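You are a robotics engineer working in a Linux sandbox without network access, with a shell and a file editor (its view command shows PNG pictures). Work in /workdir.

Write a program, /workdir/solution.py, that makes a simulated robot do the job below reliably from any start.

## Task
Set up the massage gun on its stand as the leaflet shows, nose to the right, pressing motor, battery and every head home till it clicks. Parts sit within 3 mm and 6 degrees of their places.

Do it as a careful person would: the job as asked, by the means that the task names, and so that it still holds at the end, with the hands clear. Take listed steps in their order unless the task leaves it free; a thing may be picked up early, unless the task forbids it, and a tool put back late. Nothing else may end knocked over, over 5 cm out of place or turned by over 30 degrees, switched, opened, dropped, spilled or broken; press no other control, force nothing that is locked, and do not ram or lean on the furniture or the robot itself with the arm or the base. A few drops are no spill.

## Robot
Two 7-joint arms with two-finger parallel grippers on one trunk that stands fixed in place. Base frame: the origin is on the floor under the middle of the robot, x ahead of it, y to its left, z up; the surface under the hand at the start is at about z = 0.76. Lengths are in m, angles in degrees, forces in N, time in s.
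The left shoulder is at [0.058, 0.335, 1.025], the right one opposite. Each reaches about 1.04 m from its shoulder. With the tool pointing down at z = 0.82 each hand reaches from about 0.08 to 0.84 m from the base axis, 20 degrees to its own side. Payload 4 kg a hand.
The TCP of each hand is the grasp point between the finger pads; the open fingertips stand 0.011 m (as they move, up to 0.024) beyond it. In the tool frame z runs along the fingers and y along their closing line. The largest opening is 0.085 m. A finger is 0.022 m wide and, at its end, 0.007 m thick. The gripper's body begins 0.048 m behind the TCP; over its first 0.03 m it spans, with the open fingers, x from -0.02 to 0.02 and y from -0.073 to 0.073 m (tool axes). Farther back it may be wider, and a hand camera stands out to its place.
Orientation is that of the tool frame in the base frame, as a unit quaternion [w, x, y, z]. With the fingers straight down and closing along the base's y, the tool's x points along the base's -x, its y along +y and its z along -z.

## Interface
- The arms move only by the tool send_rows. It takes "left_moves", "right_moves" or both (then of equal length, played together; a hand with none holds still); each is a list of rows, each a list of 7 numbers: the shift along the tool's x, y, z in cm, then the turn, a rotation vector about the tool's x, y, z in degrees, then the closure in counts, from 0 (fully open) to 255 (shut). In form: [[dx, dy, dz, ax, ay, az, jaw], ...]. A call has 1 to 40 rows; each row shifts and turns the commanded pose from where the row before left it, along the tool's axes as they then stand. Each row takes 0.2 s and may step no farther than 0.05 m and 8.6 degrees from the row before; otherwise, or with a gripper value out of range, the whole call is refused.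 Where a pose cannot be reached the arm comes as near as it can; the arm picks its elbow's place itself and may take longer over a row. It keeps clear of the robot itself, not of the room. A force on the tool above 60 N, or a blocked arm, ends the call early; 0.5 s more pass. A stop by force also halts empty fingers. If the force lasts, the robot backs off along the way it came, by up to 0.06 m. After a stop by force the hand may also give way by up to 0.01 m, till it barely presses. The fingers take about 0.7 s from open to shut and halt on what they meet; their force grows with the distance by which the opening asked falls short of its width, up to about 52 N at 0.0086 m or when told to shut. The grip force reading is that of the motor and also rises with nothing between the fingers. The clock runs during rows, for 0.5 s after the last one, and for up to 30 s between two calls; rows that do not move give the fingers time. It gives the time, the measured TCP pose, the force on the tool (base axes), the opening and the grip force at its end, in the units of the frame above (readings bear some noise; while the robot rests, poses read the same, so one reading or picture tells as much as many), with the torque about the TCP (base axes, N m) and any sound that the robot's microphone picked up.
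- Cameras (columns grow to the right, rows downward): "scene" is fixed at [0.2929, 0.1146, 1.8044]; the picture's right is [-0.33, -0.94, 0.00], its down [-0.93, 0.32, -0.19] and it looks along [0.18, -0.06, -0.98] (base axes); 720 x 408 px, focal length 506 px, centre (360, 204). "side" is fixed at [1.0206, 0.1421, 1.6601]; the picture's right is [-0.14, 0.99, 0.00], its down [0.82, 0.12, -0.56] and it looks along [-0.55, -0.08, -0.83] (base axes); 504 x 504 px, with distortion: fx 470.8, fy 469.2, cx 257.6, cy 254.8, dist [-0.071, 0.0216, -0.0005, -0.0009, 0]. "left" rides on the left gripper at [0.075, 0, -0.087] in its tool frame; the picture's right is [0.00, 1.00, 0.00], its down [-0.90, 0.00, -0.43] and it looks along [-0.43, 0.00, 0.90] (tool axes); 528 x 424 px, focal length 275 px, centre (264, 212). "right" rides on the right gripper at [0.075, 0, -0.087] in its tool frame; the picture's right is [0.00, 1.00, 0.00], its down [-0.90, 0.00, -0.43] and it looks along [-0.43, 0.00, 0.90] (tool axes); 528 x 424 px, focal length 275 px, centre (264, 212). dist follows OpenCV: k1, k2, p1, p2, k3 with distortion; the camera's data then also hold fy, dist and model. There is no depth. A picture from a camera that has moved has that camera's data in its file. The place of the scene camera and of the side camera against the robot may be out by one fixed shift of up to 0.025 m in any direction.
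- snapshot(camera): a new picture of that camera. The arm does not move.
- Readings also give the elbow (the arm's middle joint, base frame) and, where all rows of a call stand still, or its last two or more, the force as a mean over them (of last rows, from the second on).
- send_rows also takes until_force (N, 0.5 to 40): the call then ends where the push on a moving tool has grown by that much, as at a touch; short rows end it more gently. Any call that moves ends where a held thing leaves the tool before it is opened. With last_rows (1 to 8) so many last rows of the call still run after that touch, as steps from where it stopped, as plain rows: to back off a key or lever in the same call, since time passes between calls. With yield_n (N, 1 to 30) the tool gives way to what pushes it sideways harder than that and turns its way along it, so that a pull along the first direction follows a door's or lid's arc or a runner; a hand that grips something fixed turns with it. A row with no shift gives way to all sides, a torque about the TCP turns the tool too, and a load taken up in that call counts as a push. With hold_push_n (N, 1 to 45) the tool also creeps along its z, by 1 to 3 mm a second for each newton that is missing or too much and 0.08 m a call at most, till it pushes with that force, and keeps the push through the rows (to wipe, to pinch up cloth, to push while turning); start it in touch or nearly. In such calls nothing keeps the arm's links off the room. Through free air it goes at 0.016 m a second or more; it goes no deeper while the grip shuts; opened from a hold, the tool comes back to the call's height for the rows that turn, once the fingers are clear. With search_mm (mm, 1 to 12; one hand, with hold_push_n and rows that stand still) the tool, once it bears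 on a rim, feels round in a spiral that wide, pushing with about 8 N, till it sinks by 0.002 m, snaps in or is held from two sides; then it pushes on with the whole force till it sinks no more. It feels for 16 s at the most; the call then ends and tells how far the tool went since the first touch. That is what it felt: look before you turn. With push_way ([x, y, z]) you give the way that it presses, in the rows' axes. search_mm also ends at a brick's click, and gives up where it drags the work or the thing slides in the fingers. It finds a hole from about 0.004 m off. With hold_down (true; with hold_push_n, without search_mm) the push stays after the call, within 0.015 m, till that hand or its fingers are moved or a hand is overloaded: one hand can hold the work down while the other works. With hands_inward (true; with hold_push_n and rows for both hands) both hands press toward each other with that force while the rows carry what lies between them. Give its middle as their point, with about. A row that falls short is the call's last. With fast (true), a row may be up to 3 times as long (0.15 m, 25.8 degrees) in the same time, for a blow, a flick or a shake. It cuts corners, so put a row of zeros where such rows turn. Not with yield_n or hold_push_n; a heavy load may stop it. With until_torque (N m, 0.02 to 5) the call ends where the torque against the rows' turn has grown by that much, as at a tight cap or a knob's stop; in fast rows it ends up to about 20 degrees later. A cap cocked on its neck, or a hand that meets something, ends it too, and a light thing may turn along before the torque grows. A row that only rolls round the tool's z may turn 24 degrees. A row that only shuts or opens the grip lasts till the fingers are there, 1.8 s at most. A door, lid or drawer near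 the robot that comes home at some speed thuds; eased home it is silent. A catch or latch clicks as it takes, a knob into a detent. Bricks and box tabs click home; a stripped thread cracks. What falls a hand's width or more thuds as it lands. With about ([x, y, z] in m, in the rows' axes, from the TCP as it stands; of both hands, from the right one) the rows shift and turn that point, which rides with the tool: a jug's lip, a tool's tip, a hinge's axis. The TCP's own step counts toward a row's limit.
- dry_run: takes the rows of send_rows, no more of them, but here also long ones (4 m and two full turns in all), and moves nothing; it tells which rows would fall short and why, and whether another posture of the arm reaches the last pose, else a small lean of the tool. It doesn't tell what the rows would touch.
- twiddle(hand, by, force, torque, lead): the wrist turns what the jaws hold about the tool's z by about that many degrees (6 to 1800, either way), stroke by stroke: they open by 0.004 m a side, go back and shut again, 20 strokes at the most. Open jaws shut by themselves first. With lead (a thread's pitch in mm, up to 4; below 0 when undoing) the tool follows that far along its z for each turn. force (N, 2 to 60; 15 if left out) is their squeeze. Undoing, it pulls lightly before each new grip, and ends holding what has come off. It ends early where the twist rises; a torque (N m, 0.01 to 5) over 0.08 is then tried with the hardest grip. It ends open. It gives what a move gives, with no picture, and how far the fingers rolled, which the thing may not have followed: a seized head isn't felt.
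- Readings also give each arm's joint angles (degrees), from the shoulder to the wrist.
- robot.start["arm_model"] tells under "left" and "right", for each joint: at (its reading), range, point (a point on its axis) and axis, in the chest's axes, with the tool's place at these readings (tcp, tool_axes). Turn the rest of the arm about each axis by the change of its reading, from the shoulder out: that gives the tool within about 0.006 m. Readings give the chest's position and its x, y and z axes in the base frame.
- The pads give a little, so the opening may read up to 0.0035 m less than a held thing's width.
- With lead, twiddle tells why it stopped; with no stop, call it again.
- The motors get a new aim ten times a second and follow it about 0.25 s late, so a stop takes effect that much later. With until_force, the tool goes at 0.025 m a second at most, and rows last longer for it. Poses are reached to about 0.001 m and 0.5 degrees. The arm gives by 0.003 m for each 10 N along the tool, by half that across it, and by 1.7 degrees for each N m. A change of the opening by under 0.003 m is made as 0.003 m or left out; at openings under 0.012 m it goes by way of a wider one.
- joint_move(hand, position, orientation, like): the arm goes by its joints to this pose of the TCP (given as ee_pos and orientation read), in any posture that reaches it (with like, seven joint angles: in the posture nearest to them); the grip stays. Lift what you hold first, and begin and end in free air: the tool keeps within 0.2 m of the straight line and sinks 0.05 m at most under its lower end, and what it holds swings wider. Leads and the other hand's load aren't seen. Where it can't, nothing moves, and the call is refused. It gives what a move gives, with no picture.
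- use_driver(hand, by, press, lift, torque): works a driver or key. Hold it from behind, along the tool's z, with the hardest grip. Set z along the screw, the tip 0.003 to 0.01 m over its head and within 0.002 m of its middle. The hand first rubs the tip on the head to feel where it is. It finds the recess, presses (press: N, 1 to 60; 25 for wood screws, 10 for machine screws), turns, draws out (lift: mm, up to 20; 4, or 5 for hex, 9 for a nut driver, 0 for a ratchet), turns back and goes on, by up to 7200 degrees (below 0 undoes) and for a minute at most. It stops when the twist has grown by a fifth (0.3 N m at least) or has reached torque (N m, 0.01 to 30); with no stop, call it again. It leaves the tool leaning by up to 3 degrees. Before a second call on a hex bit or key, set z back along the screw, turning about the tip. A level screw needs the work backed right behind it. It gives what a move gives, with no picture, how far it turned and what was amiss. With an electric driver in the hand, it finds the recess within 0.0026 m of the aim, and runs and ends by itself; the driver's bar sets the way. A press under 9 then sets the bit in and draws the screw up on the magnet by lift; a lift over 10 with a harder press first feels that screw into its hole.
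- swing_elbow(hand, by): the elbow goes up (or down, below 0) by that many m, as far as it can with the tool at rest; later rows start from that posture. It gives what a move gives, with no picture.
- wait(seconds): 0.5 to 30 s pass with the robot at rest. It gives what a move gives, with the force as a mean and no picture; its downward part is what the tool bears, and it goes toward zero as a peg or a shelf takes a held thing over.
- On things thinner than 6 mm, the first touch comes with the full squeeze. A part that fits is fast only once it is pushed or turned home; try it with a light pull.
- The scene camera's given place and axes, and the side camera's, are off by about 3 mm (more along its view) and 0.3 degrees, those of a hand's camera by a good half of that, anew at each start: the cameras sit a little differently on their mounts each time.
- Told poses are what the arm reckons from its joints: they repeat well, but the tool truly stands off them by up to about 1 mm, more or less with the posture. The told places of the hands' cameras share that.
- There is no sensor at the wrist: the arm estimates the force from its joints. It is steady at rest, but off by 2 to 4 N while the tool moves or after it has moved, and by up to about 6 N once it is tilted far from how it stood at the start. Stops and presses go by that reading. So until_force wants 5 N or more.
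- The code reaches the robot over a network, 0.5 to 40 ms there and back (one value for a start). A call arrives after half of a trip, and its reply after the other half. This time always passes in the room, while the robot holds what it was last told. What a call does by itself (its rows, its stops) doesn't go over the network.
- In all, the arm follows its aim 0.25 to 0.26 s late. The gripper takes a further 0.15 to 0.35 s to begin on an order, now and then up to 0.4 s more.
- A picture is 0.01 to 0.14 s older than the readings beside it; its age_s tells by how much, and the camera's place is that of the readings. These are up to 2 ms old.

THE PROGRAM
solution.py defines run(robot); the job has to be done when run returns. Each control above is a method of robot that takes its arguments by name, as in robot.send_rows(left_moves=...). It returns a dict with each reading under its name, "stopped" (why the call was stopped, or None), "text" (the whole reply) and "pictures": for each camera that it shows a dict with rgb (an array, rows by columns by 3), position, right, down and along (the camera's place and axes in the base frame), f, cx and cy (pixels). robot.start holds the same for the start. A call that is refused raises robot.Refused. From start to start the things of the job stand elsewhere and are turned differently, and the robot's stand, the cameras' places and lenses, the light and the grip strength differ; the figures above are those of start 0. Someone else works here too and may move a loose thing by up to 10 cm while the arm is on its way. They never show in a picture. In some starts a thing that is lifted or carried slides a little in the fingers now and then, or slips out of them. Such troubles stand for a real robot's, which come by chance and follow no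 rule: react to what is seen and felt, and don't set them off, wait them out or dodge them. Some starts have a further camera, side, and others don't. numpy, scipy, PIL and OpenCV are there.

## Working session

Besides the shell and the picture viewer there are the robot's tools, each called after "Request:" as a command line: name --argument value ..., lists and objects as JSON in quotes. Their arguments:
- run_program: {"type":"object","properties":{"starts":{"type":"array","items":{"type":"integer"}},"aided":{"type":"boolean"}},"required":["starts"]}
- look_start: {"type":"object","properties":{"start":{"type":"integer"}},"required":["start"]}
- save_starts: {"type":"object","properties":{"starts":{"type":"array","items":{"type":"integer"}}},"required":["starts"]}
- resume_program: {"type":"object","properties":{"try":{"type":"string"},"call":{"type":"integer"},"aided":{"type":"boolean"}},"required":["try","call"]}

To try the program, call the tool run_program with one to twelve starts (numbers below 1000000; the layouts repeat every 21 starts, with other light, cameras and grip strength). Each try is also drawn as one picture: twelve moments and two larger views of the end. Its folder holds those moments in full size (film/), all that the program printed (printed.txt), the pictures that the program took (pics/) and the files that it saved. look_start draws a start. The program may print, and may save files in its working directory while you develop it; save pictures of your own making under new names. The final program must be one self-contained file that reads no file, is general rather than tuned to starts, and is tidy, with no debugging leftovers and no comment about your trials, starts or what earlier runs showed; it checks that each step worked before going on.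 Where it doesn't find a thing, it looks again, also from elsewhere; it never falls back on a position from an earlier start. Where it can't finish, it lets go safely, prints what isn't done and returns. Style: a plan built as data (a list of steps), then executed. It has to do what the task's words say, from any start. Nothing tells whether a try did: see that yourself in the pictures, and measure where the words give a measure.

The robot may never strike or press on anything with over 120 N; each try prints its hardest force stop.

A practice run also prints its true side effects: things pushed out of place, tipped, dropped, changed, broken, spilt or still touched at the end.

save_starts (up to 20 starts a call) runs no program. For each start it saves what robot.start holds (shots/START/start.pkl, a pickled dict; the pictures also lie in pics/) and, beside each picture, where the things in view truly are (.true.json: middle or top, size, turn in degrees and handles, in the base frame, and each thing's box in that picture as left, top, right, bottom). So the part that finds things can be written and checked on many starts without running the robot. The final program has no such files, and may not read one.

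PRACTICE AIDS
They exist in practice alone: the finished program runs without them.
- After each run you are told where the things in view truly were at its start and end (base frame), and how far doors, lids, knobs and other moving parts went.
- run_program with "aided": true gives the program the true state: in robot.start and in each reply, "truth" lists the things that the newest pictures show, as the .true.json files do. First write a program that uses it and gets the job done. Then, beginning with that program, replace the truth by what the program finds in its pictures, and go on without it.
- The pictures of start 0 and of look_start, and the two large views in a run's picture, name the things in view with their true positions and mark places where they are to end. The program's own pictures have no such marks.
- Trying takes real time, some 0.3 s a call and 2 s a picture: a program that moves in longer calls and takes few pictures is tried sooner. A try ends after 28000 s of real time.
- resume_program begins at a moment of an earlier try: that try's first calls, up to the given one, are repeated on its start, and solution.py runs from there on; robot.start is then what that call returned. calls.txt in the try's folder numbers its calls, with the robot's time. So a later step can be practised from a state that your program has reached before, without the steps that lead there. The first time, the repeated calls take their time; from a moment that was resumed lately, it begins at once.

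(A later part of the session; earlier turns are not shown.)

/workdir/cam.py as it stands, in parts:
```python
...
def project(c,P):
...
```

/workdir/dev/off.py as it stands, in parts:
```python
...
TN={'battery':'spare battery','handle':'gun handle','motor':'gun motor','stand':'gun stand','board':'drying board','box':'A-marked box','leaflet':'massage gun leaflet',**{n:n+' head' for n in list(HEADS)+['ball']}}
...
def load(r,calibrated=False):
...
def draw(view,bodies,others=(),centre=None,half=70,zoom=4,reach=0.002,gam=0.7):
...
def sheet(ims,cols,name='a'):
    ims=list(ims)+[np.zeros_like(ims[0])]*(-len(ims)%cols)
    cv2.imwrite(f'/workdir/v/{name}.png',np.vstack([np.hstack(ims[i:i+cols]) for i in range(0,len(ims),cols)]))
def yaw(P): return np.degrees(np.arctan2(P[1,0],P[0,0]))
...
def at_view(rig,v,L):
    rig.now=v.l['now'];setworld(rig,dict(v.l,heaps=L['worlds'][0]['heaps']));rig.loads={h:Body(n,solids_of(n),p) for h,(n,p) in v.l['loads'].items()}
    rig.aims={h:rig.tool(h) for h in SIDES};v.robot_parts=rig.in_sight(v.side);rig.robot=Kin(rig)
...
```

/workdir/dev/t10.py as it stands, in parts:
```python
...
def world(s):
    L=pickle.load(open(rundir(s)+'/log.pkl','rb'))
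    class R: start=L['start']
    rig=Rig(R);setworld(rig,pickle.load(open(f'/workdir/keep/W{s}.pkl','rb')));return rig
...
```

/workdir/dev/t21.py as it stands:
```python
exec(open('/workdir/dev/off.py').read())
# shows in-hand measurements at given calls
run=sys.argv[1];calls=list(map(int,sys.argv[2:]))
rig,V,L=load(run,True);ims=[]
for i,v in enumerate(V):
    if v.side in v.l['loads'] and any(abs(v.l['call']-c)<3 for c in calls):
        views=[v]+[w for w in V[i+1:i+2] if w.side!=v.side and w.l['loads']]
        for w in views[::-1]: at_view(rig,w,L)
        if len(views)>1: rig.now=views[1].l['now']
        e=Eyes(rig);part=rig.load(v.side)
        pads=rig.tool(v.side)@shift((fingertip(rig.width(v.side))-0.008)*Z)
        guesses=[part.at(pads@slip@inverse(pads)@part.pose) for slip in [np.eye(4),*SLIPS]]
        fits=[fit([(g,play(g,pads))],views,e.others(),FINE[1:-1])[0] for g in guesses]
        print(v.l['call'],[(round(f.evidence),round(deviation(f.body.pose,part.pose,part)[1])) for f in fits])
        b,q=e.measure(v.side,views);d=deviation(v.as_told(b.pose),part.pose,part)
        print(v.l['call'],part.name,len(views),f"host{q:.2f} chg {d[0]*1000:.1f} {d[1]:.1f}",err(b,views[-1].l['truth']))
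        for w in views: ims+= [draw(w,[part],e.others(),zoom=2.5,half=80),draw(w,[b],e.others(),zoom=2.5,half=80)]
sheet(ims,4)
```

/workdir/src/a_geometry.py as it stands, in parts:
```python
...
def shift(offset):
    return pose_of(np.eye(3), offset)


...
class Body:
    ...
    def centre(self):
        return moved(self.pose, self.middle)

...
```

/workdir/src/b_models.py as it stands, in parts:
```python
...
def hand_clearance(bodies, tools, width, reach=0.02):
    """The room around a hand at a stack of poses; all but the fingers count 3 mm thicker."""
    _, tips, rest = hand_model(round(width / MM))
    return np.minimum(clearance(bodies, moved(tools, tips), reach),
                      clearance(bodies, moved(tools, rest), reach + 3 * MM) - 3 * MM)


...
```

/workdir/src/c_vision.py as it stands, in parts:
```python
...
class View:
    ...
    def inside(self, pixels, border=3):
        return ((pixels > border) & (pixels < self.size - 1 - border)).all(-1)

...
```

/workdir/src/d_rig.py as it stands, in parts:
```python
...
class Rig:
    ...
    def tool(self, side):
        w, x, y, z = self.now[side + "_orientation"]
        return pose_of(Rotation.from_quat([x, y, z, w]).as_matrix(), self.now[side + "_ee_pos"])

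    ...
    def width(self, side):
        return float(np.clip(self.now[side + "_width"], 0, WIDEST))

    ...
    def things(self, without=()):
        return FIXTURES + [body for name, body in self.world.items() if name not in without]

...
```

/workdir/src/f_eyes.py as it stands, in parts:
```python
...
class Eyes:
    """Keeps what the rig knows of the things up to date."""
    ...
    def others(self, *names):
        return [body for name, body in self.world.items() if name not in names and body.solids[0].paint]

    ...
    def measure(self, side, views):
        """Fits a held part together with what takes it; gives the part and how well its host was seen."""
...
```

```bash
cd /workdir; cat src/e_grasp.py
```

```text
# -------------------------------------------------------- choosing a grasp

BITES = {0.014: 0.0, 0.009: 0.12, 0.005: 0.35, 0.002: 0.7}
OPENINGS = {0.02: 0.0, 0.012: 0.25, 0.007: 0.7}
RELEASE = 0.005
BACK_OFF, SHORT_RUN_UP = 0.06, 0.035
EASY, HARD = 2.7, 5.0

Style = namedtuple("Style", "grips usable width cost firm")
Move = namedtuple("Move", "cost name side grip width opening run_up lift goal")
Shove = namedtuple("Shove", "cost name side tool offset")
# The tool's poses with the tips of the shut fingers at the origin.
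POKES = np.array([frame(direction(azimuth, lean - 90), direction(heading, 0), 0) @ shift(-fingertip(0) * Z)
                  for azimuth, lean in [(0, 0), *itertools.product(range(0, 360, 45), [22])]
                  for heading in range(0, 360, 30)])


@functools.lru_cache(maxsize=None)
def styles(name):
    """The ways to hold a part. Each has the tool's pose in the part for every turn about its axis."""
    part = [Body(name, part_solids(name), np.eye(4))]
    found = []
    for spot in PARTS[name].holds:
        for tilt, bite in itertools.product(spot.tilts, BITES):
            grip = spot.pose @ turn(Y, 180 + tilt) @ shift((bite - fingertip(spot.width)) * Z)
            grips = np.array([turn(Z, angle) @ grip for angle in spot.spins])
            usable = hand_clearance(part, grips if PARTS[name].symmetry else grips[:1], spot.width + 2 * MM, MM) > 0.3 * MM
            if usable.any():
                cost = spot.cost + BITES[bite] + 0.2 * (min(abs(tilt), 90) / 55) ** 2
                found.append(Style(grips, usable, spot.width, cost, spot.firm))
    return sorted(found, key=lambda style: style.cost)


def backed_off(tools, up, distance=BACK_OFF):
    """Tool poses drawn back between the fingers' own way and `up`, with no sideways shift."""
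    closing = tools[..., :3, 1]
    way = up - closing * np.sum(up * closing, -1, keepdims=True) - tools[..., :3, 2]
    backed = tools.copy()
    backed[..., :3, 3] += distance * unit(way)
    return backed


def is_seated(part, bodies):
    """Whether a part reaches into a hole or over a peg, so that it only comes off along its axis."""
    return clearance(bodies, moved(part.pose, [0, 0, 0.002])[None], 0.005) < -0.005


def lift_for(part, bodies):
    """The shift that frees a part."""
    if is_seated(part, bodies):
        return BACK_OFF * part.pose[:3, 2]
    ways = np.array([Z] + [direction(azimuth, 65) for azimuth in range(0, 360, 45)])
    shares = np.array([0.012, 0.025, 0.04, 0.06])
    points = moved(part.pose, part.corners) + (ways[:, None] * shares[:, None])[:, :, None]
    room = np.minimum(clearance(bodies, points), 0.2 * shares).sum(1)
    return BACK_OFF * ways[np.argmax(room + 0.001 * ways[:, 2])]


def tightness(room, least):
    return np.where(room < least, np.inf, 1.5 * np.maximum(0, 1 - room / 0.008) ** 2)


class Planner:
    """Finds the hand and the grasp by which a part gets from where it is to a goal."""

    def __init__(self, rig, part, without=(), besides=()):
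        self.rig, self.part = rig, part
        self.bodies = rig.things((part.name, *without)) + list(besides)
        self.lift = lift_for(part, self.bodies)
        self.picks = {}

    def strains(self, *tool_stacks):
        """For each side: postures for the first poses, and the worst strain over all the nearby ones."""
        found = {}
        for side, arm in self.rig.arms.items():
            postures, strain = arm.postures(np.concatenate(tool_stacks))
            count = len(tool_stacks[0])
            found[side] = postures[:count], 0.5 * strain.reshape(len(tool_stacks), count, -1).max(0)
        return found

    def room(self, room, checks):
        """Brings each grip's room down to the least around the hand at (poses, opening) pairs."""
        room = np.array(room, float)
        for tools, width in checks:
            live = room > 0
            if live.any():
                room[live] = np.minimum(room[live], hand_clearance(self.bodies, tools[live], width, 0.01))
        return room

    def first_sieve(self, tools, width):
        """Full room for the poses that the fingers fit into and that don't point up, none for the others."""
        fits = tools[:, 2, 2] < 0.2
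        if fits.any():
            fits[fits] = clearance(self.bodies, moved(tools[fits], hand_model(round(width / MM))[1][::4]), MM) > 0
        return np.where(fits, 0.01, 0)

    def pick(self, index):
        """For one style: the openings and run-ups to come with, and each side's postures and costs."""
        if index not in self.picks:
            style = styles(self.part.name)[index]
            tools = self.part.pose @ style.grips
            above, lifted = backed_off(tools, Z), shift(self.lift) @ tools
            openings = np.minimum(style.width + np.array(list(OPENINGS)), WIDEST)
            shut = self.room(self.first_sieve(tools, style.width) * style.usable,
                             [(shift(share * self.lift) @ tools, style.width) for share in (0, 0.3, 0.6)])
            shut[self.room(0.01 * (shut > 0), [(lifted, style.width)]) < 0.004] = 0
            cramped = self.room(0.01 * (shut > 0), [(above, openings[0])]) < 0.004
            near = self.room(0.01 * (shut > 0) * cramped, [(backed_off(tools, Z, SHORT_RUN_UP), openings[1])])
            shut[cramped & (near < 0.004)] = 0
            costs = np.array([cost + 0.8 * cramped + tightness(self.room(shut, [
                (backed_off(tools, Z, back), opening) for back in (0, 0.012, 0.03)]), 0.0008)
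                for opening, cost in zip(openings, OPENINGS.values())])
            strains = self.strains(tools, above, lifted) if np.isfinite(costs).any() else {}
            self.picks[index] = (openings[costs.argmin(0)], np.where(cramped, SHORT_RUN_UP, BACK_OFF)), {
                side: (postures, strain + costs.min(0)[:, None] + 0.3 * self.rig.effort(side, postures))
                for side, (postures, strain) in strains.items() if np.isfinite(strain + costs.min(0)[:, None]).any()}
        return self.picks[index]

    def put(self, grips, width, goal, up, slack=0.0):
        """For each side, the postures and costs of setting the part down at the goal with some grips."""
        tools, width = shift(slack * up) @ goal @ grips, width - slack
        hover, away = shift(BACK_OFF * up) @ tools, backed_off(tools, up)
        loose = min(width + RELEASE, WIDEST)
        room = self.room(self.first_sieve(tools, width),
                         [(backed_off(tools, up, back), loose) for back in (0, 0.012, 0.03)]
                         + [(shift(rise * up) @ tools, width) for rise in (0.012, 0.03)])
        room[self.room(0.01 * (room > 0), [(hover, width), (away, loose)]) < 0.005] = 0
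        strains = self.strains(hover, tools, away) if room.max() > 0 else {}
        return {side: (postures, strain + tightness(room, 0.0003)[:, None])
                for side, (postures, strain) in strains.items()}

    def best(self, goal, up, sides=SIDES, avoid=(), firm=True):
        """The cheapest move to the goal, or to a pose that looks the same; None if there is none."""
        symmetry = PARTS[self.part.name].symmetry
        best = None
        for index, style in enumerate(styles(self.part.name)):
            if best and style.cost + 0.5 > best.cost:
                break
            (openings, run_ups), picks = self.pick(index)
            able = [side for side in sides if side in picks and (style.firm or not firm)]
            puts = self.put(style.grips, style.width, goal, up) if able else {}
            if not puts:
                continue
            count = len(style.grips)
            apart = (np.arange(count)[:, None] - np.arange(count)) * 360 / count
            mismatch = np.where(apart % symmetry == 0, 0, np.inf) if symmetry else np.zeros_like(apart)
            tools = self.part.pose @ style.grips
            for tried in avoid:
                mismatch[np.abs(tools - tried)[:, :3, :3].max((1, 2)) < 0.1] += 0.7
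            for side in able:
                (start, start_cost), (end, end_cost) = (
                    (postures[np.arange(count), costs.argmin(1)], costs.min(1))
                    for postures, costs in (picks[side], puts[side]))
                costs = (style.cost + start_cost[:, None] + end_cost + mismatch
                         + 0.8 * self.rig.effort(side, end, start[:, None]))
                i, j = np.unravel_index(costs.argmin(), costs.shape)
                if costs[i, j] < (best.cost if best else np.inf):
                    best = Move(costs[i, j], self.part.name, side, style.grips[i], style.width, openings[i],
                                run_ups[i], self.lift, goal @ style.grips[j] @ inverse(style.grips[i]))
        return best

    def setting(self, side, goal, up):
        """The handiest tool pose that sets the held part down at the goal or one alike; None if there is none."""
        grip = inverse(self.rig.loads[side].pose)
        grips = np.array([turn(Z, angle) @ grip for angle in range(0, 360, PARTS[self.part.name].symmetry or 15)])
        puts = self.put(grips, self.rig.width(side), goal, up, slack=1.5 * MM)
        if not puts:
            return None
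        postures, costs = puts[side]
        costs = (costs + 0.5 * self.rig.effort(side, postures)).min(1)
        return goal @ grips[costs.argmin()] if np.isfinite(costs.min()) else None

    def pick_cost(self):
        """What the easiest grasp costs, wherever the part is to go."""
        least = np.inf
        for index, style in enumerate(styles(self.part.name)):
            if style.cost < least:
                least = min([least, *(style.cost + costs.min() for _, costs in self.pick(index)[1].values())])
        return least

    def poke(self, offset):
        """The handiest way for shut fingers to push the part by an offset; None if there is none."""
        spot = moved(self.part.pose, np.array(PARTS[self.part.name].patch) * MM)
        rises = np.repeat([-0.003, 0.003, 0.008], len(POKES))
        tools = np.tile(shift(spot) @ POKES, (3, 1, 1))
        tools[:, 2, 3] += rises
        meets = touches = hand_clearance([self.part], tools, 0, MM) < -0.004
        for _ in range(16):
            tools[touches, :3, 3] -= 0.004 * unit(offset)
            touches = np.minimum(*(hand_clearance([self.part], backed_off(tools, Z, back), 0, 0.003)
                                   for back in (0, 0.015))) < 0.002
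        room = self.room(0.01 * (meets & ~touches), [(shift(share * offset) @ backed_off(tools, Z, back), 0)
                                                     for share in (0, 0.5, 1) for back in (0, 0.02, BACK_OFF)])
        strains = self.strains(tools, backed_off(tools, Z), shift(offset) @ tools) if room.max() > 0 else {}
        costs = {side: (strain + 0.3 * self.rig.effort(side, postures)).min(1) + tightness(room, 0.001) + 30 * rises
                 for side, (postures, strain) in strains.items()}
        return cheapest(Shove(cost.min(), self.part.name, side, tools[cost.argmin()], offset)
                        for side, cost in costs.items() if np.isfinite(cost.min()))

    def shove(self, misses):
        """A push that brings a part out of a tight corner; None if no push makes it much easier to take."""
        board, present = self.rig.world["board"], self.pick_cost() + 0.6 * misses
        if present < 2.2 or self.part.pose[2, 2] > 0.9:
            return None
        points = moved(self.part.pose, self.part.corners) + 0.003 * Z
        walls = [body for body in self.bodies[1:] if body is not board] + [Body("holders", board.solids[1:], board.pose)]
        offsets = [length * direction(azimuth, 0) for azimuth in range(0, 360, 20) for length in (0.02, 0.035, 0.06)]
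        least = min(0, clearance(self.bodies, points[None])[0]) - MM
        offsets = [offset for offset in offsets if moved(inverse(board.pose), self.part.centre() + offset)[1] > -0.12
                   and clearance(self.bodies, points + np.linspace(0.2, 1, 5)[:, None, None] * offset).min() > least]
        offsets.sort(key=lambda offset: 0.15 * np.linalg.norm(offset) - clearance(walls, (points + offset)[None], 0.025)[0])
        shoves = []
        for poke in itertools.islice(filter(None, map(self.poke, offsets)), 6):
            after = Planner(self.rig, self.part.at(shift(poke.offset) @ self.part.pose)).pick_cost()
            shoves += [poke._replace(cost=after + 0.4 * poke.cost)] if after < present - 1 else []
        return cheapest(shoves)

    def rests(self, makeshift=False):
        """Poses in which the part can be left in the open, the handiest first; makeshift ones needn't last."""
        name, board = self.part.name, self.rig.world["board"]
        floors = [body for body in self.bodies if body.name in ("board", "stand")]
        rim = np.array([0.04 * direction(azimuth, 0) for azimuth in range(0, 360, 45)])
        spots = []
        for u, v in itertools.product(range(-220, 500, 20), range(-60, 81, 20)):
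            spot = ground(moved(board.pose, [u * MM, v * MM, 0.1]), floors)
            room = clearance(self.bodies[1:], spot + np.array([[[0, 0, 0.02]]]) + rim + 0.1 * Z * np.arange(2)[:, None, None],
                             0.06)
            level = all(abs(ground(spot + offset + 0.1 * Z, floors)[2] - spot[2]) < MM for offset in rim)
            if level and spot[2] < board.pose[2, 3] + 0.02 and room.min() > 0:
                spots.append((np.linalg.norm(spot - self.part.centre()) - 6 * room.sum(), *spot))
        chosen = []
        for _, *spot in sorted(spots):
            if all(np.linalg.norm(np.subtract(spot, earlier)) > 0.1 for earlier in chosen):
                chosen.append(spot)
        upright = [np.eye(4)] if name in WELLS and self.part.pose[2, 2] > 0.9 else []
        attitudes = upright + [turn(Z, heading + 90) @ PARTS[name].rests[0] for heading in (180, 225, 135, 270, 90)]
        if makeshift:
            attitudes = [turn(Z, angle) @ attitude for angle in (0, 45, -45, 90, -90)
                         for attitude in (pose_of(self.part.pose[:3, :3], 0), np.eye(4))]
        for spot, attitude in itertools.product(chosen[:3], attitudes):
            foot = [*moved(attitude, self.part.middle)[:2], moved(attitude, self.part.corners)[:, 2].min()]
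            yield shift(np.subtract(spot, foot)) @ attitude

    def detour(self, sides, avoid):
        """The cheapest move to a rest in the open from which the part gets to its place."""
        best, feasible = None, 0
        for rest in self.rests() if np.isfinite(self.pick_cost()) else []:
            first = self.best(rest, Z, SIDES, avoid, firm=False)
            if first is None or best and first.cost > best.cost:
                continue
            place = place_of(self.part.name, self.rig.world)
            second = Planner(self.rig, self.part.at(rest)).best(place, place[:3, 2], sides) if sides else first
            feasible += second is not None
            cost = first.cost + (second.cost if second else 10)
            if best is None or cost < best.cost:
                best = first._replace(cost=cost)
            if feasible == 3 or second and second.cost < 1.2:
                break
        return best


def cheapest(moves):
    return min((move for move in moves if move), key=lambda move: move.cost, default=None)


def next_move(rig, name, sides, loose, avoid):
    """What to move next to get a part to its place, and whether that move takes it there.

    It is the part itself, if need be after a shove or by way of a rest in the open, or a loose one that is in the way.
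    """
    part, place = rig.world[name], place_of(name, rig.world)

    def options(planner):
        direct = planner.best(place, place[:3, 2], sides, avoid)
        return direct, planner.detour(sides, avoid) if direct is None or direct.cost > EASY else None

    planner = Planner(rig, part)
    direct, detour = options(planner)
    move = cheapest([direct, detour and detour._replace(cost=detour.cost + 0.3)])
    if move is None or move.cost > HARD:
        for blocker in (rig.world[other_name] for other_name in loose if other_name != name):
            if np.linalg.norm(blocker.centre() - part.centre()) < 0.13:
                freed = cheapest(options(Planner(rig, part, [blocker.name])))
                aside = freed and Planner(rig, blocker).detour((), avoid)
                move = cheapest([move, aside and aside._replace(cost=aside.cost + freed.cost)])
    if move is None or move.cost > EASY and move.name == name:
        move = planner.shove(len(avoid)) or move
    return move, move is not None and move is direct
```

```bash
cd /workdir; cat > dev/t22.py <<'E'
exec(open('/workdir/dev/off.py').read())
# yaw of keyed heads: belief against truth at each picture
for run in sys.argv[1:]:
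  rig,V,L=load(run,True);print(run)
  for n in ('thumb','wedge','fork'):
    out=[]
    for v in V:
        t=v.l['truth'].get(TN[n]);rig.now=v.l['now']
        if t is None or t['tilt']>6: continue
        P=v.l['world'].get(n);k='w'
        for h,(m,p) in v.l['loads'].items():
            if m==n: P=rig.tool(h)@p;k='h'
        if P is None: continue
        s=f"{k}{(yaw(P)-t['turned']+90)%180-90:.1f}"+('' if k=='w' else f"({v.l['call']})")
        if not out or abs(float(out[-1][1:].split('(')[0])-float(s[1:].split('(')[0]))>0.4 or out[-1][0]!=k: out.append(s)
    st=L['truth']['gun stand']['turned'];t=L['truth'][TN[n]]
    print('  ',n,' '.join(out),'END',round((t['turned']-st+90)%180-90,1))
print(L['truth'][TN['thumb']])
E
OMP_NUM_THREADS=1 python3 dev/t22.py 018_start0 018_start2 018_start4 018_start8 018_start10
```

```text
018_start0Traceback (most recent call last):
  File "/workdir/dev/t22.py", line 14, in <module>
    s=f"{k}{(yaw(P)-t['turned']+90)%180-90:.1f}"+('' if k=='w' else f"({v.l['call']})")
                    ~^^^^^^^^^^
KeyError: 'turned'
```

```bash
cd /workdir; python3 -c "
import pickle
L=pickle.load(open('runs/018_start4/log.pkl','rb'))
for n in ('thumb head','gun stand','fork head','ball head'): print(L['truth'][n])"
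```

```text
{'name': 'thumb head', 'centre': [0.58, -0.128, 0.822], 'size': [0.028, 0.024, 0.068], 'yaw': 96.0, 'tilt': 0, 'foot_top_z': [0.788, 0.856]}
{'name': 'gun stand', 'centre': [0.61, -0.052, 0.79], 'size': [0.304, 0.144, 0.032], 'yaw': -88.0, 'tilt': 0, 'foot_top_z': [0.774, 0.806]}
{'name': 'fork head', 'centre': [0.575, -0.028, 0.824], 'size': [0.036, 0.024, 0.071], 'yaw': 92.0, 'tilt': 0, 'foot_top_z': [0.788, 0.859]}
{'name': 'ball head', 'centre': [0.65, -0.11, 0.932], 'size': [0.046, 0.046, 0.076], 'yaw': -179.0, 'tilt': 90, 'foot_top_z': [0.906, 0.958]}
```

```bash
cd /workdir; sed -i "s/\['turned'\]/['yaw']/g" dev/t22.py; OMP_NUM_THREADS=1 python3 dev/t22.py 018_start0 018_start2 018_start4 018_start8 018_start10
```

```text
018_start0
   thumb w-2.4 w-1.0 w-0.1 h-0.7(375) h0.2(381) w0.1 w1.4 END 0.0
   wedge w0.1 w0.7 w-0.5 h-0.6(330) h0.0(336) w-0.9 END 1.0
   fork h0.0(242) h-0.7(286) h0.2(292) w0.1 END 0.0
018_start2
   thumb w-1.9 w1.2 w-7.1 w2.1 h0.7(434) w0.6 END -1.0
   wedge w0.7 w3.8 w-0.1 h-0.1(385) w-0.3 END 0.0
   fork h-2.4(272) h-0.4(278) h-1.3(344) w-0.3 END 0.0
018_start4
   thumb w-0.2 w3.1 w1.9 w4.1 h0.8(341) h1.3(347) h-3.4(366) w-3.6 END 4.0
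   wedge w0.0 w2.0 w0.3 w-0.5 h0.4(295) h-0.6(301) w-0.5 END 1.0
   fork w-1.3 w-0.4 w0.4 h-0.7(254) w0.3 END 0.0
018_start8
   thumb w1.9 w-1.4 w2.0 w0.7 h-2.2(401) h-1.3(407) w-1.2 END 1.0
   wedge w0.2 w-1.4 w0.1 w3.3 w-1.3 h0.6(357) h-0.2(363) w-0.2 END 0.0
   fork w-0.0 w-0.5 w0.1 h-0.4(311) h0.6(317) w0.7 END -1.0
018_start10
   thumb w3.1 w-0.4 w0.7 h2.8(956) h4.0(962) w5.0 w2.8 END -5.0
   wedge w-0.5 w-1.3 h-0.0(912) w-0.0 w0.8 END 0.0
   fork h-0.0(845) h0.8(854) h-0.2(867) w-1.0 END 1.0
{'name': 'thumb head', 'centre': [0.636, 0.016, 0.822], 'size': [0.028, 0.024, 0.068], 'yaw': 77.0, 'tilt': 1, 'foot_top_z': [0.788, 0.857]}
```

```bash
cd /workdir; cat > dev/t23.py <<'E'
exec(open('/workdir/dev/off.py').read())
ims=[]
for run,calls in (('018_start10',(956,962)),('018_start4',(341,347,366))):
  rig,V,L=load(run,True)
  for i,v in enumerate(V):
    if v.side in v.l['loads'] and any(abs(v.l['call']-c)<2 for c in calls):
        views=[v]+[w for w in V[i+1:i+2] if w.side!=v.side and w.l['loads']]
        for w in views[::-1]: at_view(rig,w,L)
        if len(views)>1: rig.now=views[1].l['now']
        e=Eyes(rig);b,q=e.measure(v.side,views)
        for w in views:
            half=2.2*0.025*w.focal/np.linalg.norm(w.eye-b.centre());half=int(half)
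            ims.append(cv2.resize(draw(w,[b],e.others(),zoom=200/half,half=half),(400,400)))
sheet(ims,4)
E
OMP_NUM_THREADS=1 python3 dev/t23.py
```

```text
(no output)
```

View /workdir/v/a.png

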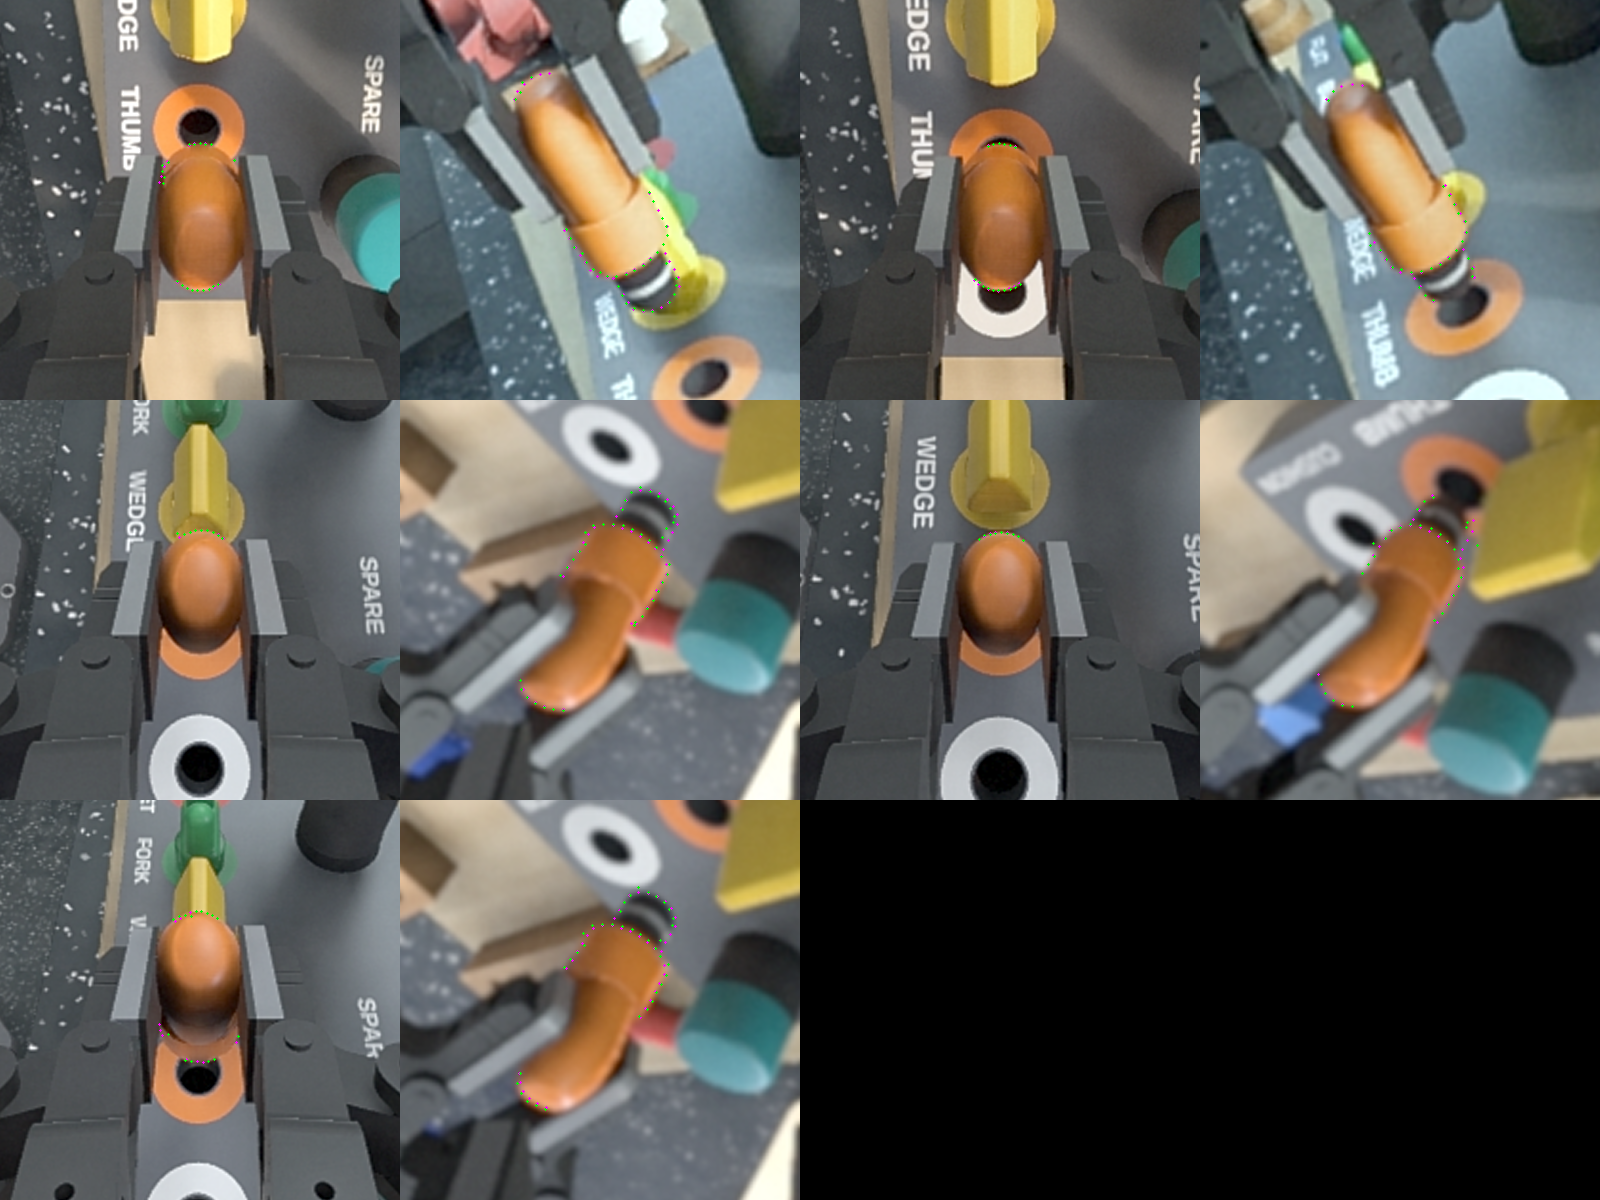

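```bash
cd /workdir; sed -n '/^\[2[3-9][0-9] /p' runs/018_start10/notes.txt | cut -c1-200 | head -30; grep -h MISS runs/018_start*/notes.txt | cut -c1-200; OMP_NUM_THREADS=1 python3 dev/t21.py 018_start10 262 268 281 | cut -c1-250
```

```text
[231 524s] lead right [  0   2  -3   1 -33 -46   0] off [ -2   1 -12  -1  12  -3  -1]
[235 532s]    * send_rows 6 touch
[239 541s] lay_down 
[246 554s] locate battery q0.47 err[1.3 0.7 0.8] t90/90
[246 554s] next_move battery direct r1.1 p45 z50 w38+20
[253 569s] grasp battery w38.1/38 err[0.4 0.9 0.9] t90/90
[264 594s] measure battery n2 host0.57 chg 1.3mm 2.5deg off[0.8 2.4 58.8] 2.4deg err[-18.1 8.1 -5.8] t2/2
[269 598s] measure battery n2 host0.46 chg 1.1mm 1.7deg off[-0.1 0.8 35.9] 1.6deg err[-18.3 8.0 -3.5] t2/2
[271 602s] enter battery 9:21.7/1.3/0.5 True
[274 609s] press battery 20:21.6/0.6/0.7 | 30:20.9/2.8/2.0 | 40:18.9/6.0/4.9 False
[274 609s] !! the battery doesn't go home
[287 627s] locate battery q-0.20 err[-24.9 -52.8 30.9] t91/90
[638 1307s] MISS ball off(tool) [-0.3 -0.4 0.0] F [-1.2 -3.2 -0.8] w0.0 z [0.4 0.5 -0.8] err[-217.4 1000.7 0.2] t85/74
[796 1680s] MISS fork off(tool) [-0.0 0.1 0.0] F [3.9 0.4 -0.6] w35.5 z [0.3 -0.2 -0.9] err[0.9 0.1 0.9] t79/79
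[1362 2618s] MISS ball off(tool) [-0.6 0.1 -1.1] F [-0.6 -3.8 -1.8] w0.0 z [0.7 0.3 -0.6] err[-48.6 1084.9 3.6] t77/74
[1470 2967s] MISS ball off(tool) [-0.5 -0.3 -0.6] F [-0.6 -1.8 -0.7] w0.0 z [0.4 -0.2 -0.9] err[36.2 1017.6 12.2] t127/74
[52 123s] MISS battery off(tool) [0.5 4.2 -42.1] F [-1.1 0.7 1.8] w45.1 z [0.3 -0.0 -1.0] err[-1.0 1.6 -0.6] t90/90
261 [(-49, 2), (-52, 13), (-67, 11), (-55, 18), (-68, 21), (-64, 30), (-76, 34), (-92, 46), (-65, 45), (-68, 1), (-49, 0), (-54, 5), (-50, 4), (-59, 1), (-53, 0), (-66, 2), (-56, 3)]
261 battery 2 host0.57 chg 1.5 2.5 err[-18.15   8.06  -5.77] tilt2.3/2
267 [(-51, 1), (-52, 10), (-56, 10), (-64, 22), (-53, 20), (-71, 32), (-65, 31), (-90, 46), (-56, 46), (-67, 2), (-46, 0), (-64, 6), (-48, 1), (-58, 1), (-52, 1), (-65, 0), (-48, 4)]
267 battery 2 host0.46 chg 1.1 1.7 err[-18.27   7.99  -3.5 ] tilt1.5/2
```

View /workdir/v/a.png

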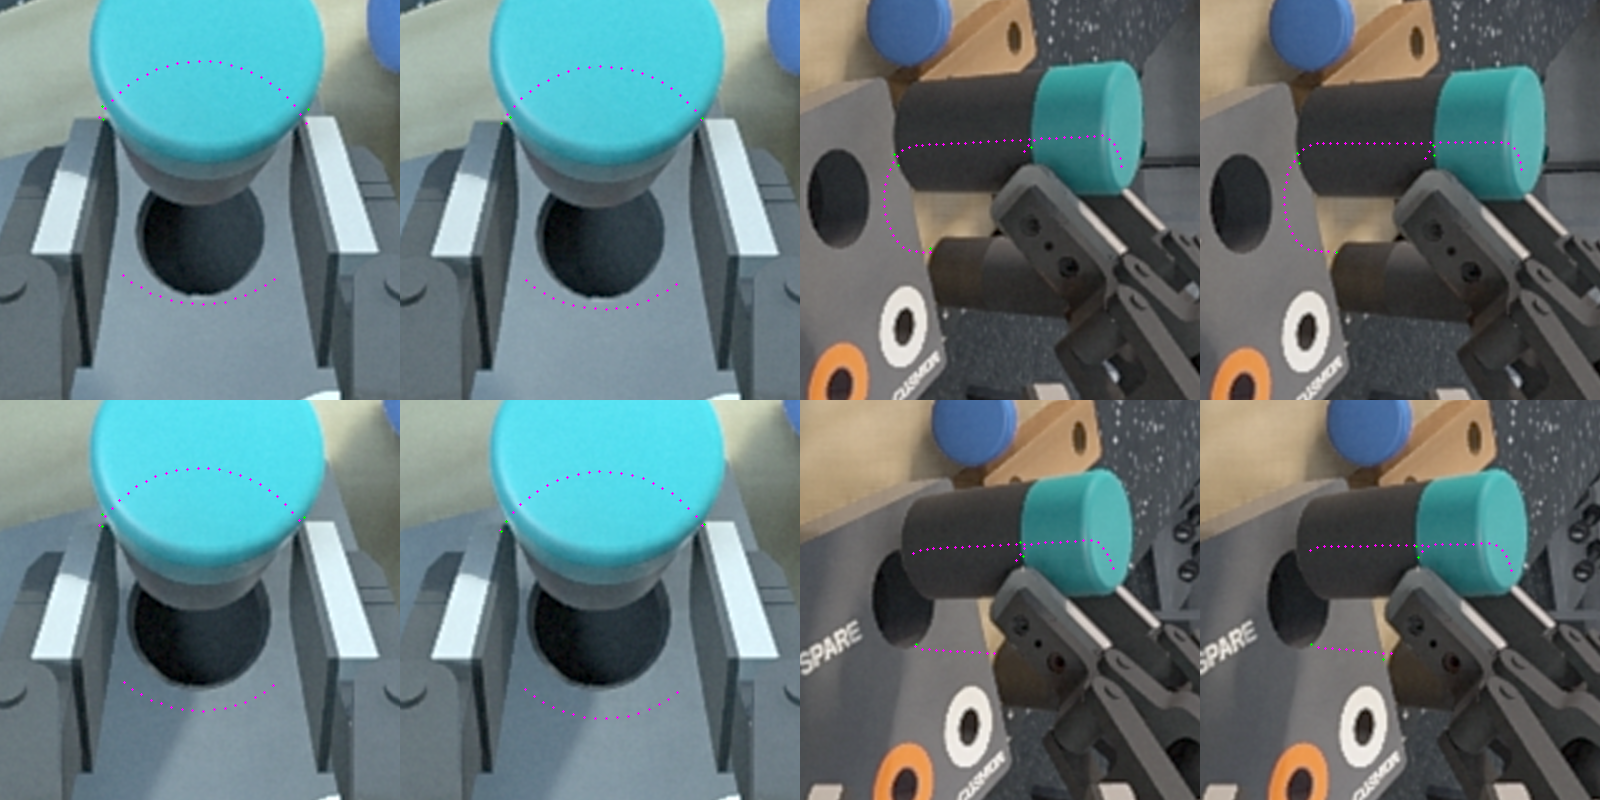

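```bash
cd /workdir; sed -n '/^\[[4-6][0-9] /p' runs/018_start8/notes.txt | cut -c1-200 | head; sed -n 46,56p runs/018_start8/calls.txt | cut -c1-200; cat > dev/t24.py <<'E'
exec(open('/workdir/dev/off.py').read())
rig,V,L=load('018_start8',True)
v=[v for v in V if v.l['call']<53][-1];at_view(rig,v,L);print(v.l['call'],v.side)
e=Eyes(rig);b=rig.world['battery']
cv2.imwrite('/workdir/v/a.png',draw(v,[b],e.others(),zoom=2,half=230))
s=v.side;t=rig.tool(s)
for d in (0,0.01,0.02,0.03,0.04,0.06):
    T=t@shift(d*Z);print(d,{x.name:round(float(hand_clearance([x],T[None],rig.width(s),0.03)[0])*1000) for x in rig.things() if hand_clearance([x],T[None],rig.width(s),0.03)[0]<0.03})
print(np.round(v.l['now'][s+'_joint angles']))
E
OMP_NUM_THREADS=1 python3 dev/t24.py
```

```text
[43 103s] locate battery q0.46 err[-0.6 1.9 -1.0] t90/90
[43 103s] next_move battery DETOUR r5.7 p90 z56 w38+7
[51 118s]    * send_rows   right hand out of reach, approached as far as the arm can: row 4 (row 4: the arm is stretched; short by 0.003 m and 2.0 degrees)
[52 120s]    * send_rows 9  right hand out of reach, approached as far as the arm can: row 5 (row 5: joint 4 at its end (1 is at the shoulder); short by 0.006 m and 1.0 degrees)
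[52 123s] MISS battery off(tool) [0.5 4.2 -42.1] F [-1.1 0.7 1.8] w45.1 z [0.3 -0.0 -1.0] err[-1.0 1.6 -0.6] t90/90
[55 128s] !! the fingers missed the battery
[62 139s] locate battery q0.47 err[-1.1 1.5 -0.4] t90/90
[62 139s] next_move battery DETOUR r5.6 p90 z56 w38+7
46 112.4 s joint_move
47 115.9 s joint_move
48 117.0 s joint_move
49 118.1 s wait
50 118.1 s snapshot
51 120.3 s send_rows
52 123.0 s send_rows
53 123.8 s send_rows
54 124.5 s send_rows
55 127.5 s send_rows
56 130.1 s joint_move
50 right
0 {}
0.01 {}
0.02 {'box': 30, 'battery': 26}
0.03 {'table': 26, 'box': 29, 'battery': 18}
0.04 {'table': 18, 'board': 29, 'box': 30, 'battery': 10}
0.06 {'table': 1, 'board': 25, 'box': 29, 'battery': 3}
[ 16.  62.  32.  56. -37.  37. -78.]
```

View /workdir/v/a.png

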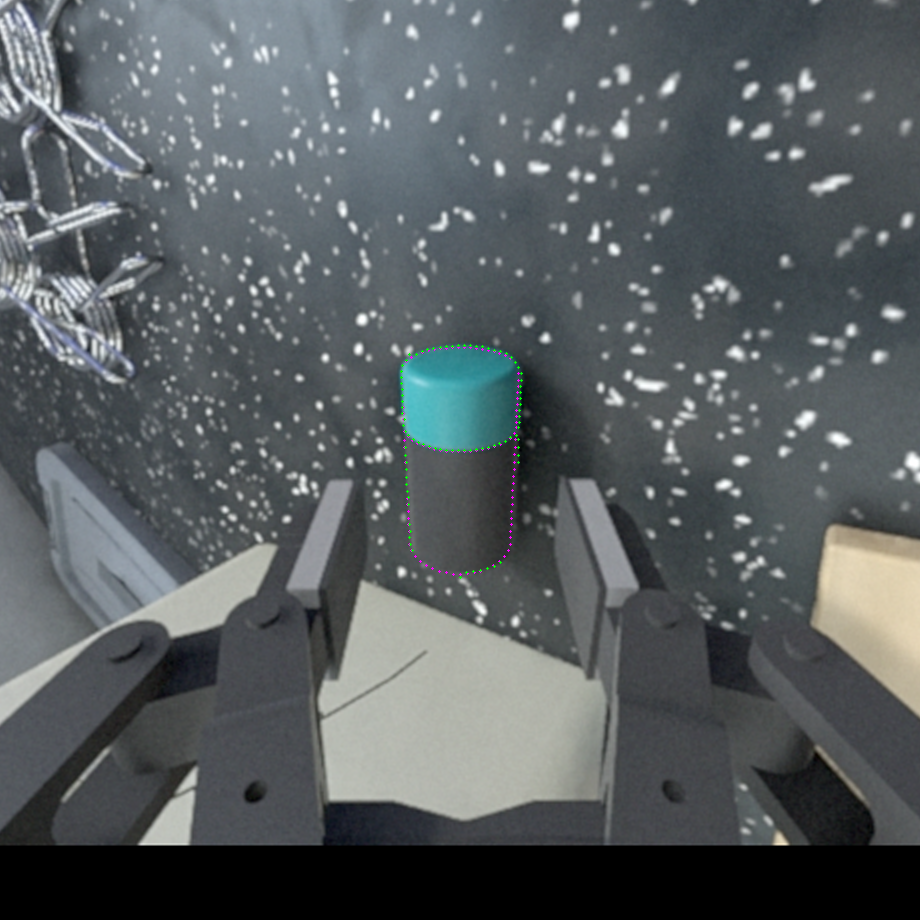

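```bash
cd /workdir; sed -n '/^\[4[5-9][0-9] /p;/^\[5[0-1][0-9] /p' runs/018_start10/notes.txt | cut -c1-160 | head -20; cat > dev/t25.py <<'E'
exec(open('/workdir/dev/off.py').read())
rig,V,L=load('018_start10',True)
vs=[v for v in V if 484<v.l['call']<520];ims=[]
t=vs[0].l['truth']['ball head'];print(t)
for v in vs:
    at_view(rig,v,L);c=np.array(t['centre']);px=v.project(c);print(v.l['call'],v.side,px.round(),round(np.linalg.norm(v.eye-c),2))
    if v.inside(px):
        half=int(0.07*v.focal/np.linalg.norm(v.eye-c));M=np.array([[200/half,0,(half-px[0])*200/half],[0,200/half,(half-px[1])*200/half]])
        ims.append(cv2.warpAffine((v.rgb[:,:,::-1]*255).astype(np.uint8),M,(400,400),flags=cv2.INTER_CUBIC))
sheet(ims,4)
E
OMP_NUM_THREADS=1 python3 dev/t25.py
```

```text
[454 935s] locate ball q0.53 err[-0.1 -1.2 0.7] t0/0
[454 935s] locate wedge q0.72 err[-0.0 -1.2 1.5] t1/0
[454 935s] locate thumb q0.41 err[-0.5 -1.1 2.3] t0/0
[454 935s] locate cushion q0.77 err[-0.3 -0.9 -0.5] t0/0
[454 935s] next_move ball DETOUR l2.8 p15 z44 w46+20
[461 953s] grasp ball w45.1/46 err[0.0 -1.2 0.8] t0/0
[468 968s] !! joint_move was refused: it found no way there; nothing moved
[470 974s] lead left [ 24 -11 -15  -8  51 -44  45] off [  3   0  27  -1 -28   0   4]
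[475 983s]    * send_rows 6 touch
[479 992s] lay_down 
[488 1008s] locate ball q0.16 err[-44.3 73.8 9.1] t91/74
[495 1020s] locate ball q0.10 err[-47.8 73.8 3.7] t95/74
[505 1038s] locate ball q0.12 err[40.4 191.7 14.3] t2/74
[511 1052s] locate ball q0.10 err[9.6 88.6 -5.8] t77/74
[518 1061s] locate ball q0.21 err[39.1 186.6 15.9] t7/74
{'name': 'ball head', 'centre': [0.777, -0.366, 0.778], 'size': [0.046, 0.046, 0.076], 'yaw': -150.0, 'tilt': 74, 'foot_top_z': [0.736, 0.82]}
485 right [262. 162.] 0.19
488 right [264. 160.] 0.19
491 right [264. 208.] 0.26
495 right [365. 221.] 0.21
498 right [336. 161.] 0.33
501 left [300. 165.] 0.41
505 left [226. 118.] 0.39
508 right [440. 325.] 0.28
511 right [1269. -740.] 0.13
515 right [355.  42.] 0.17
518 left [227.  91.] 0.33
```

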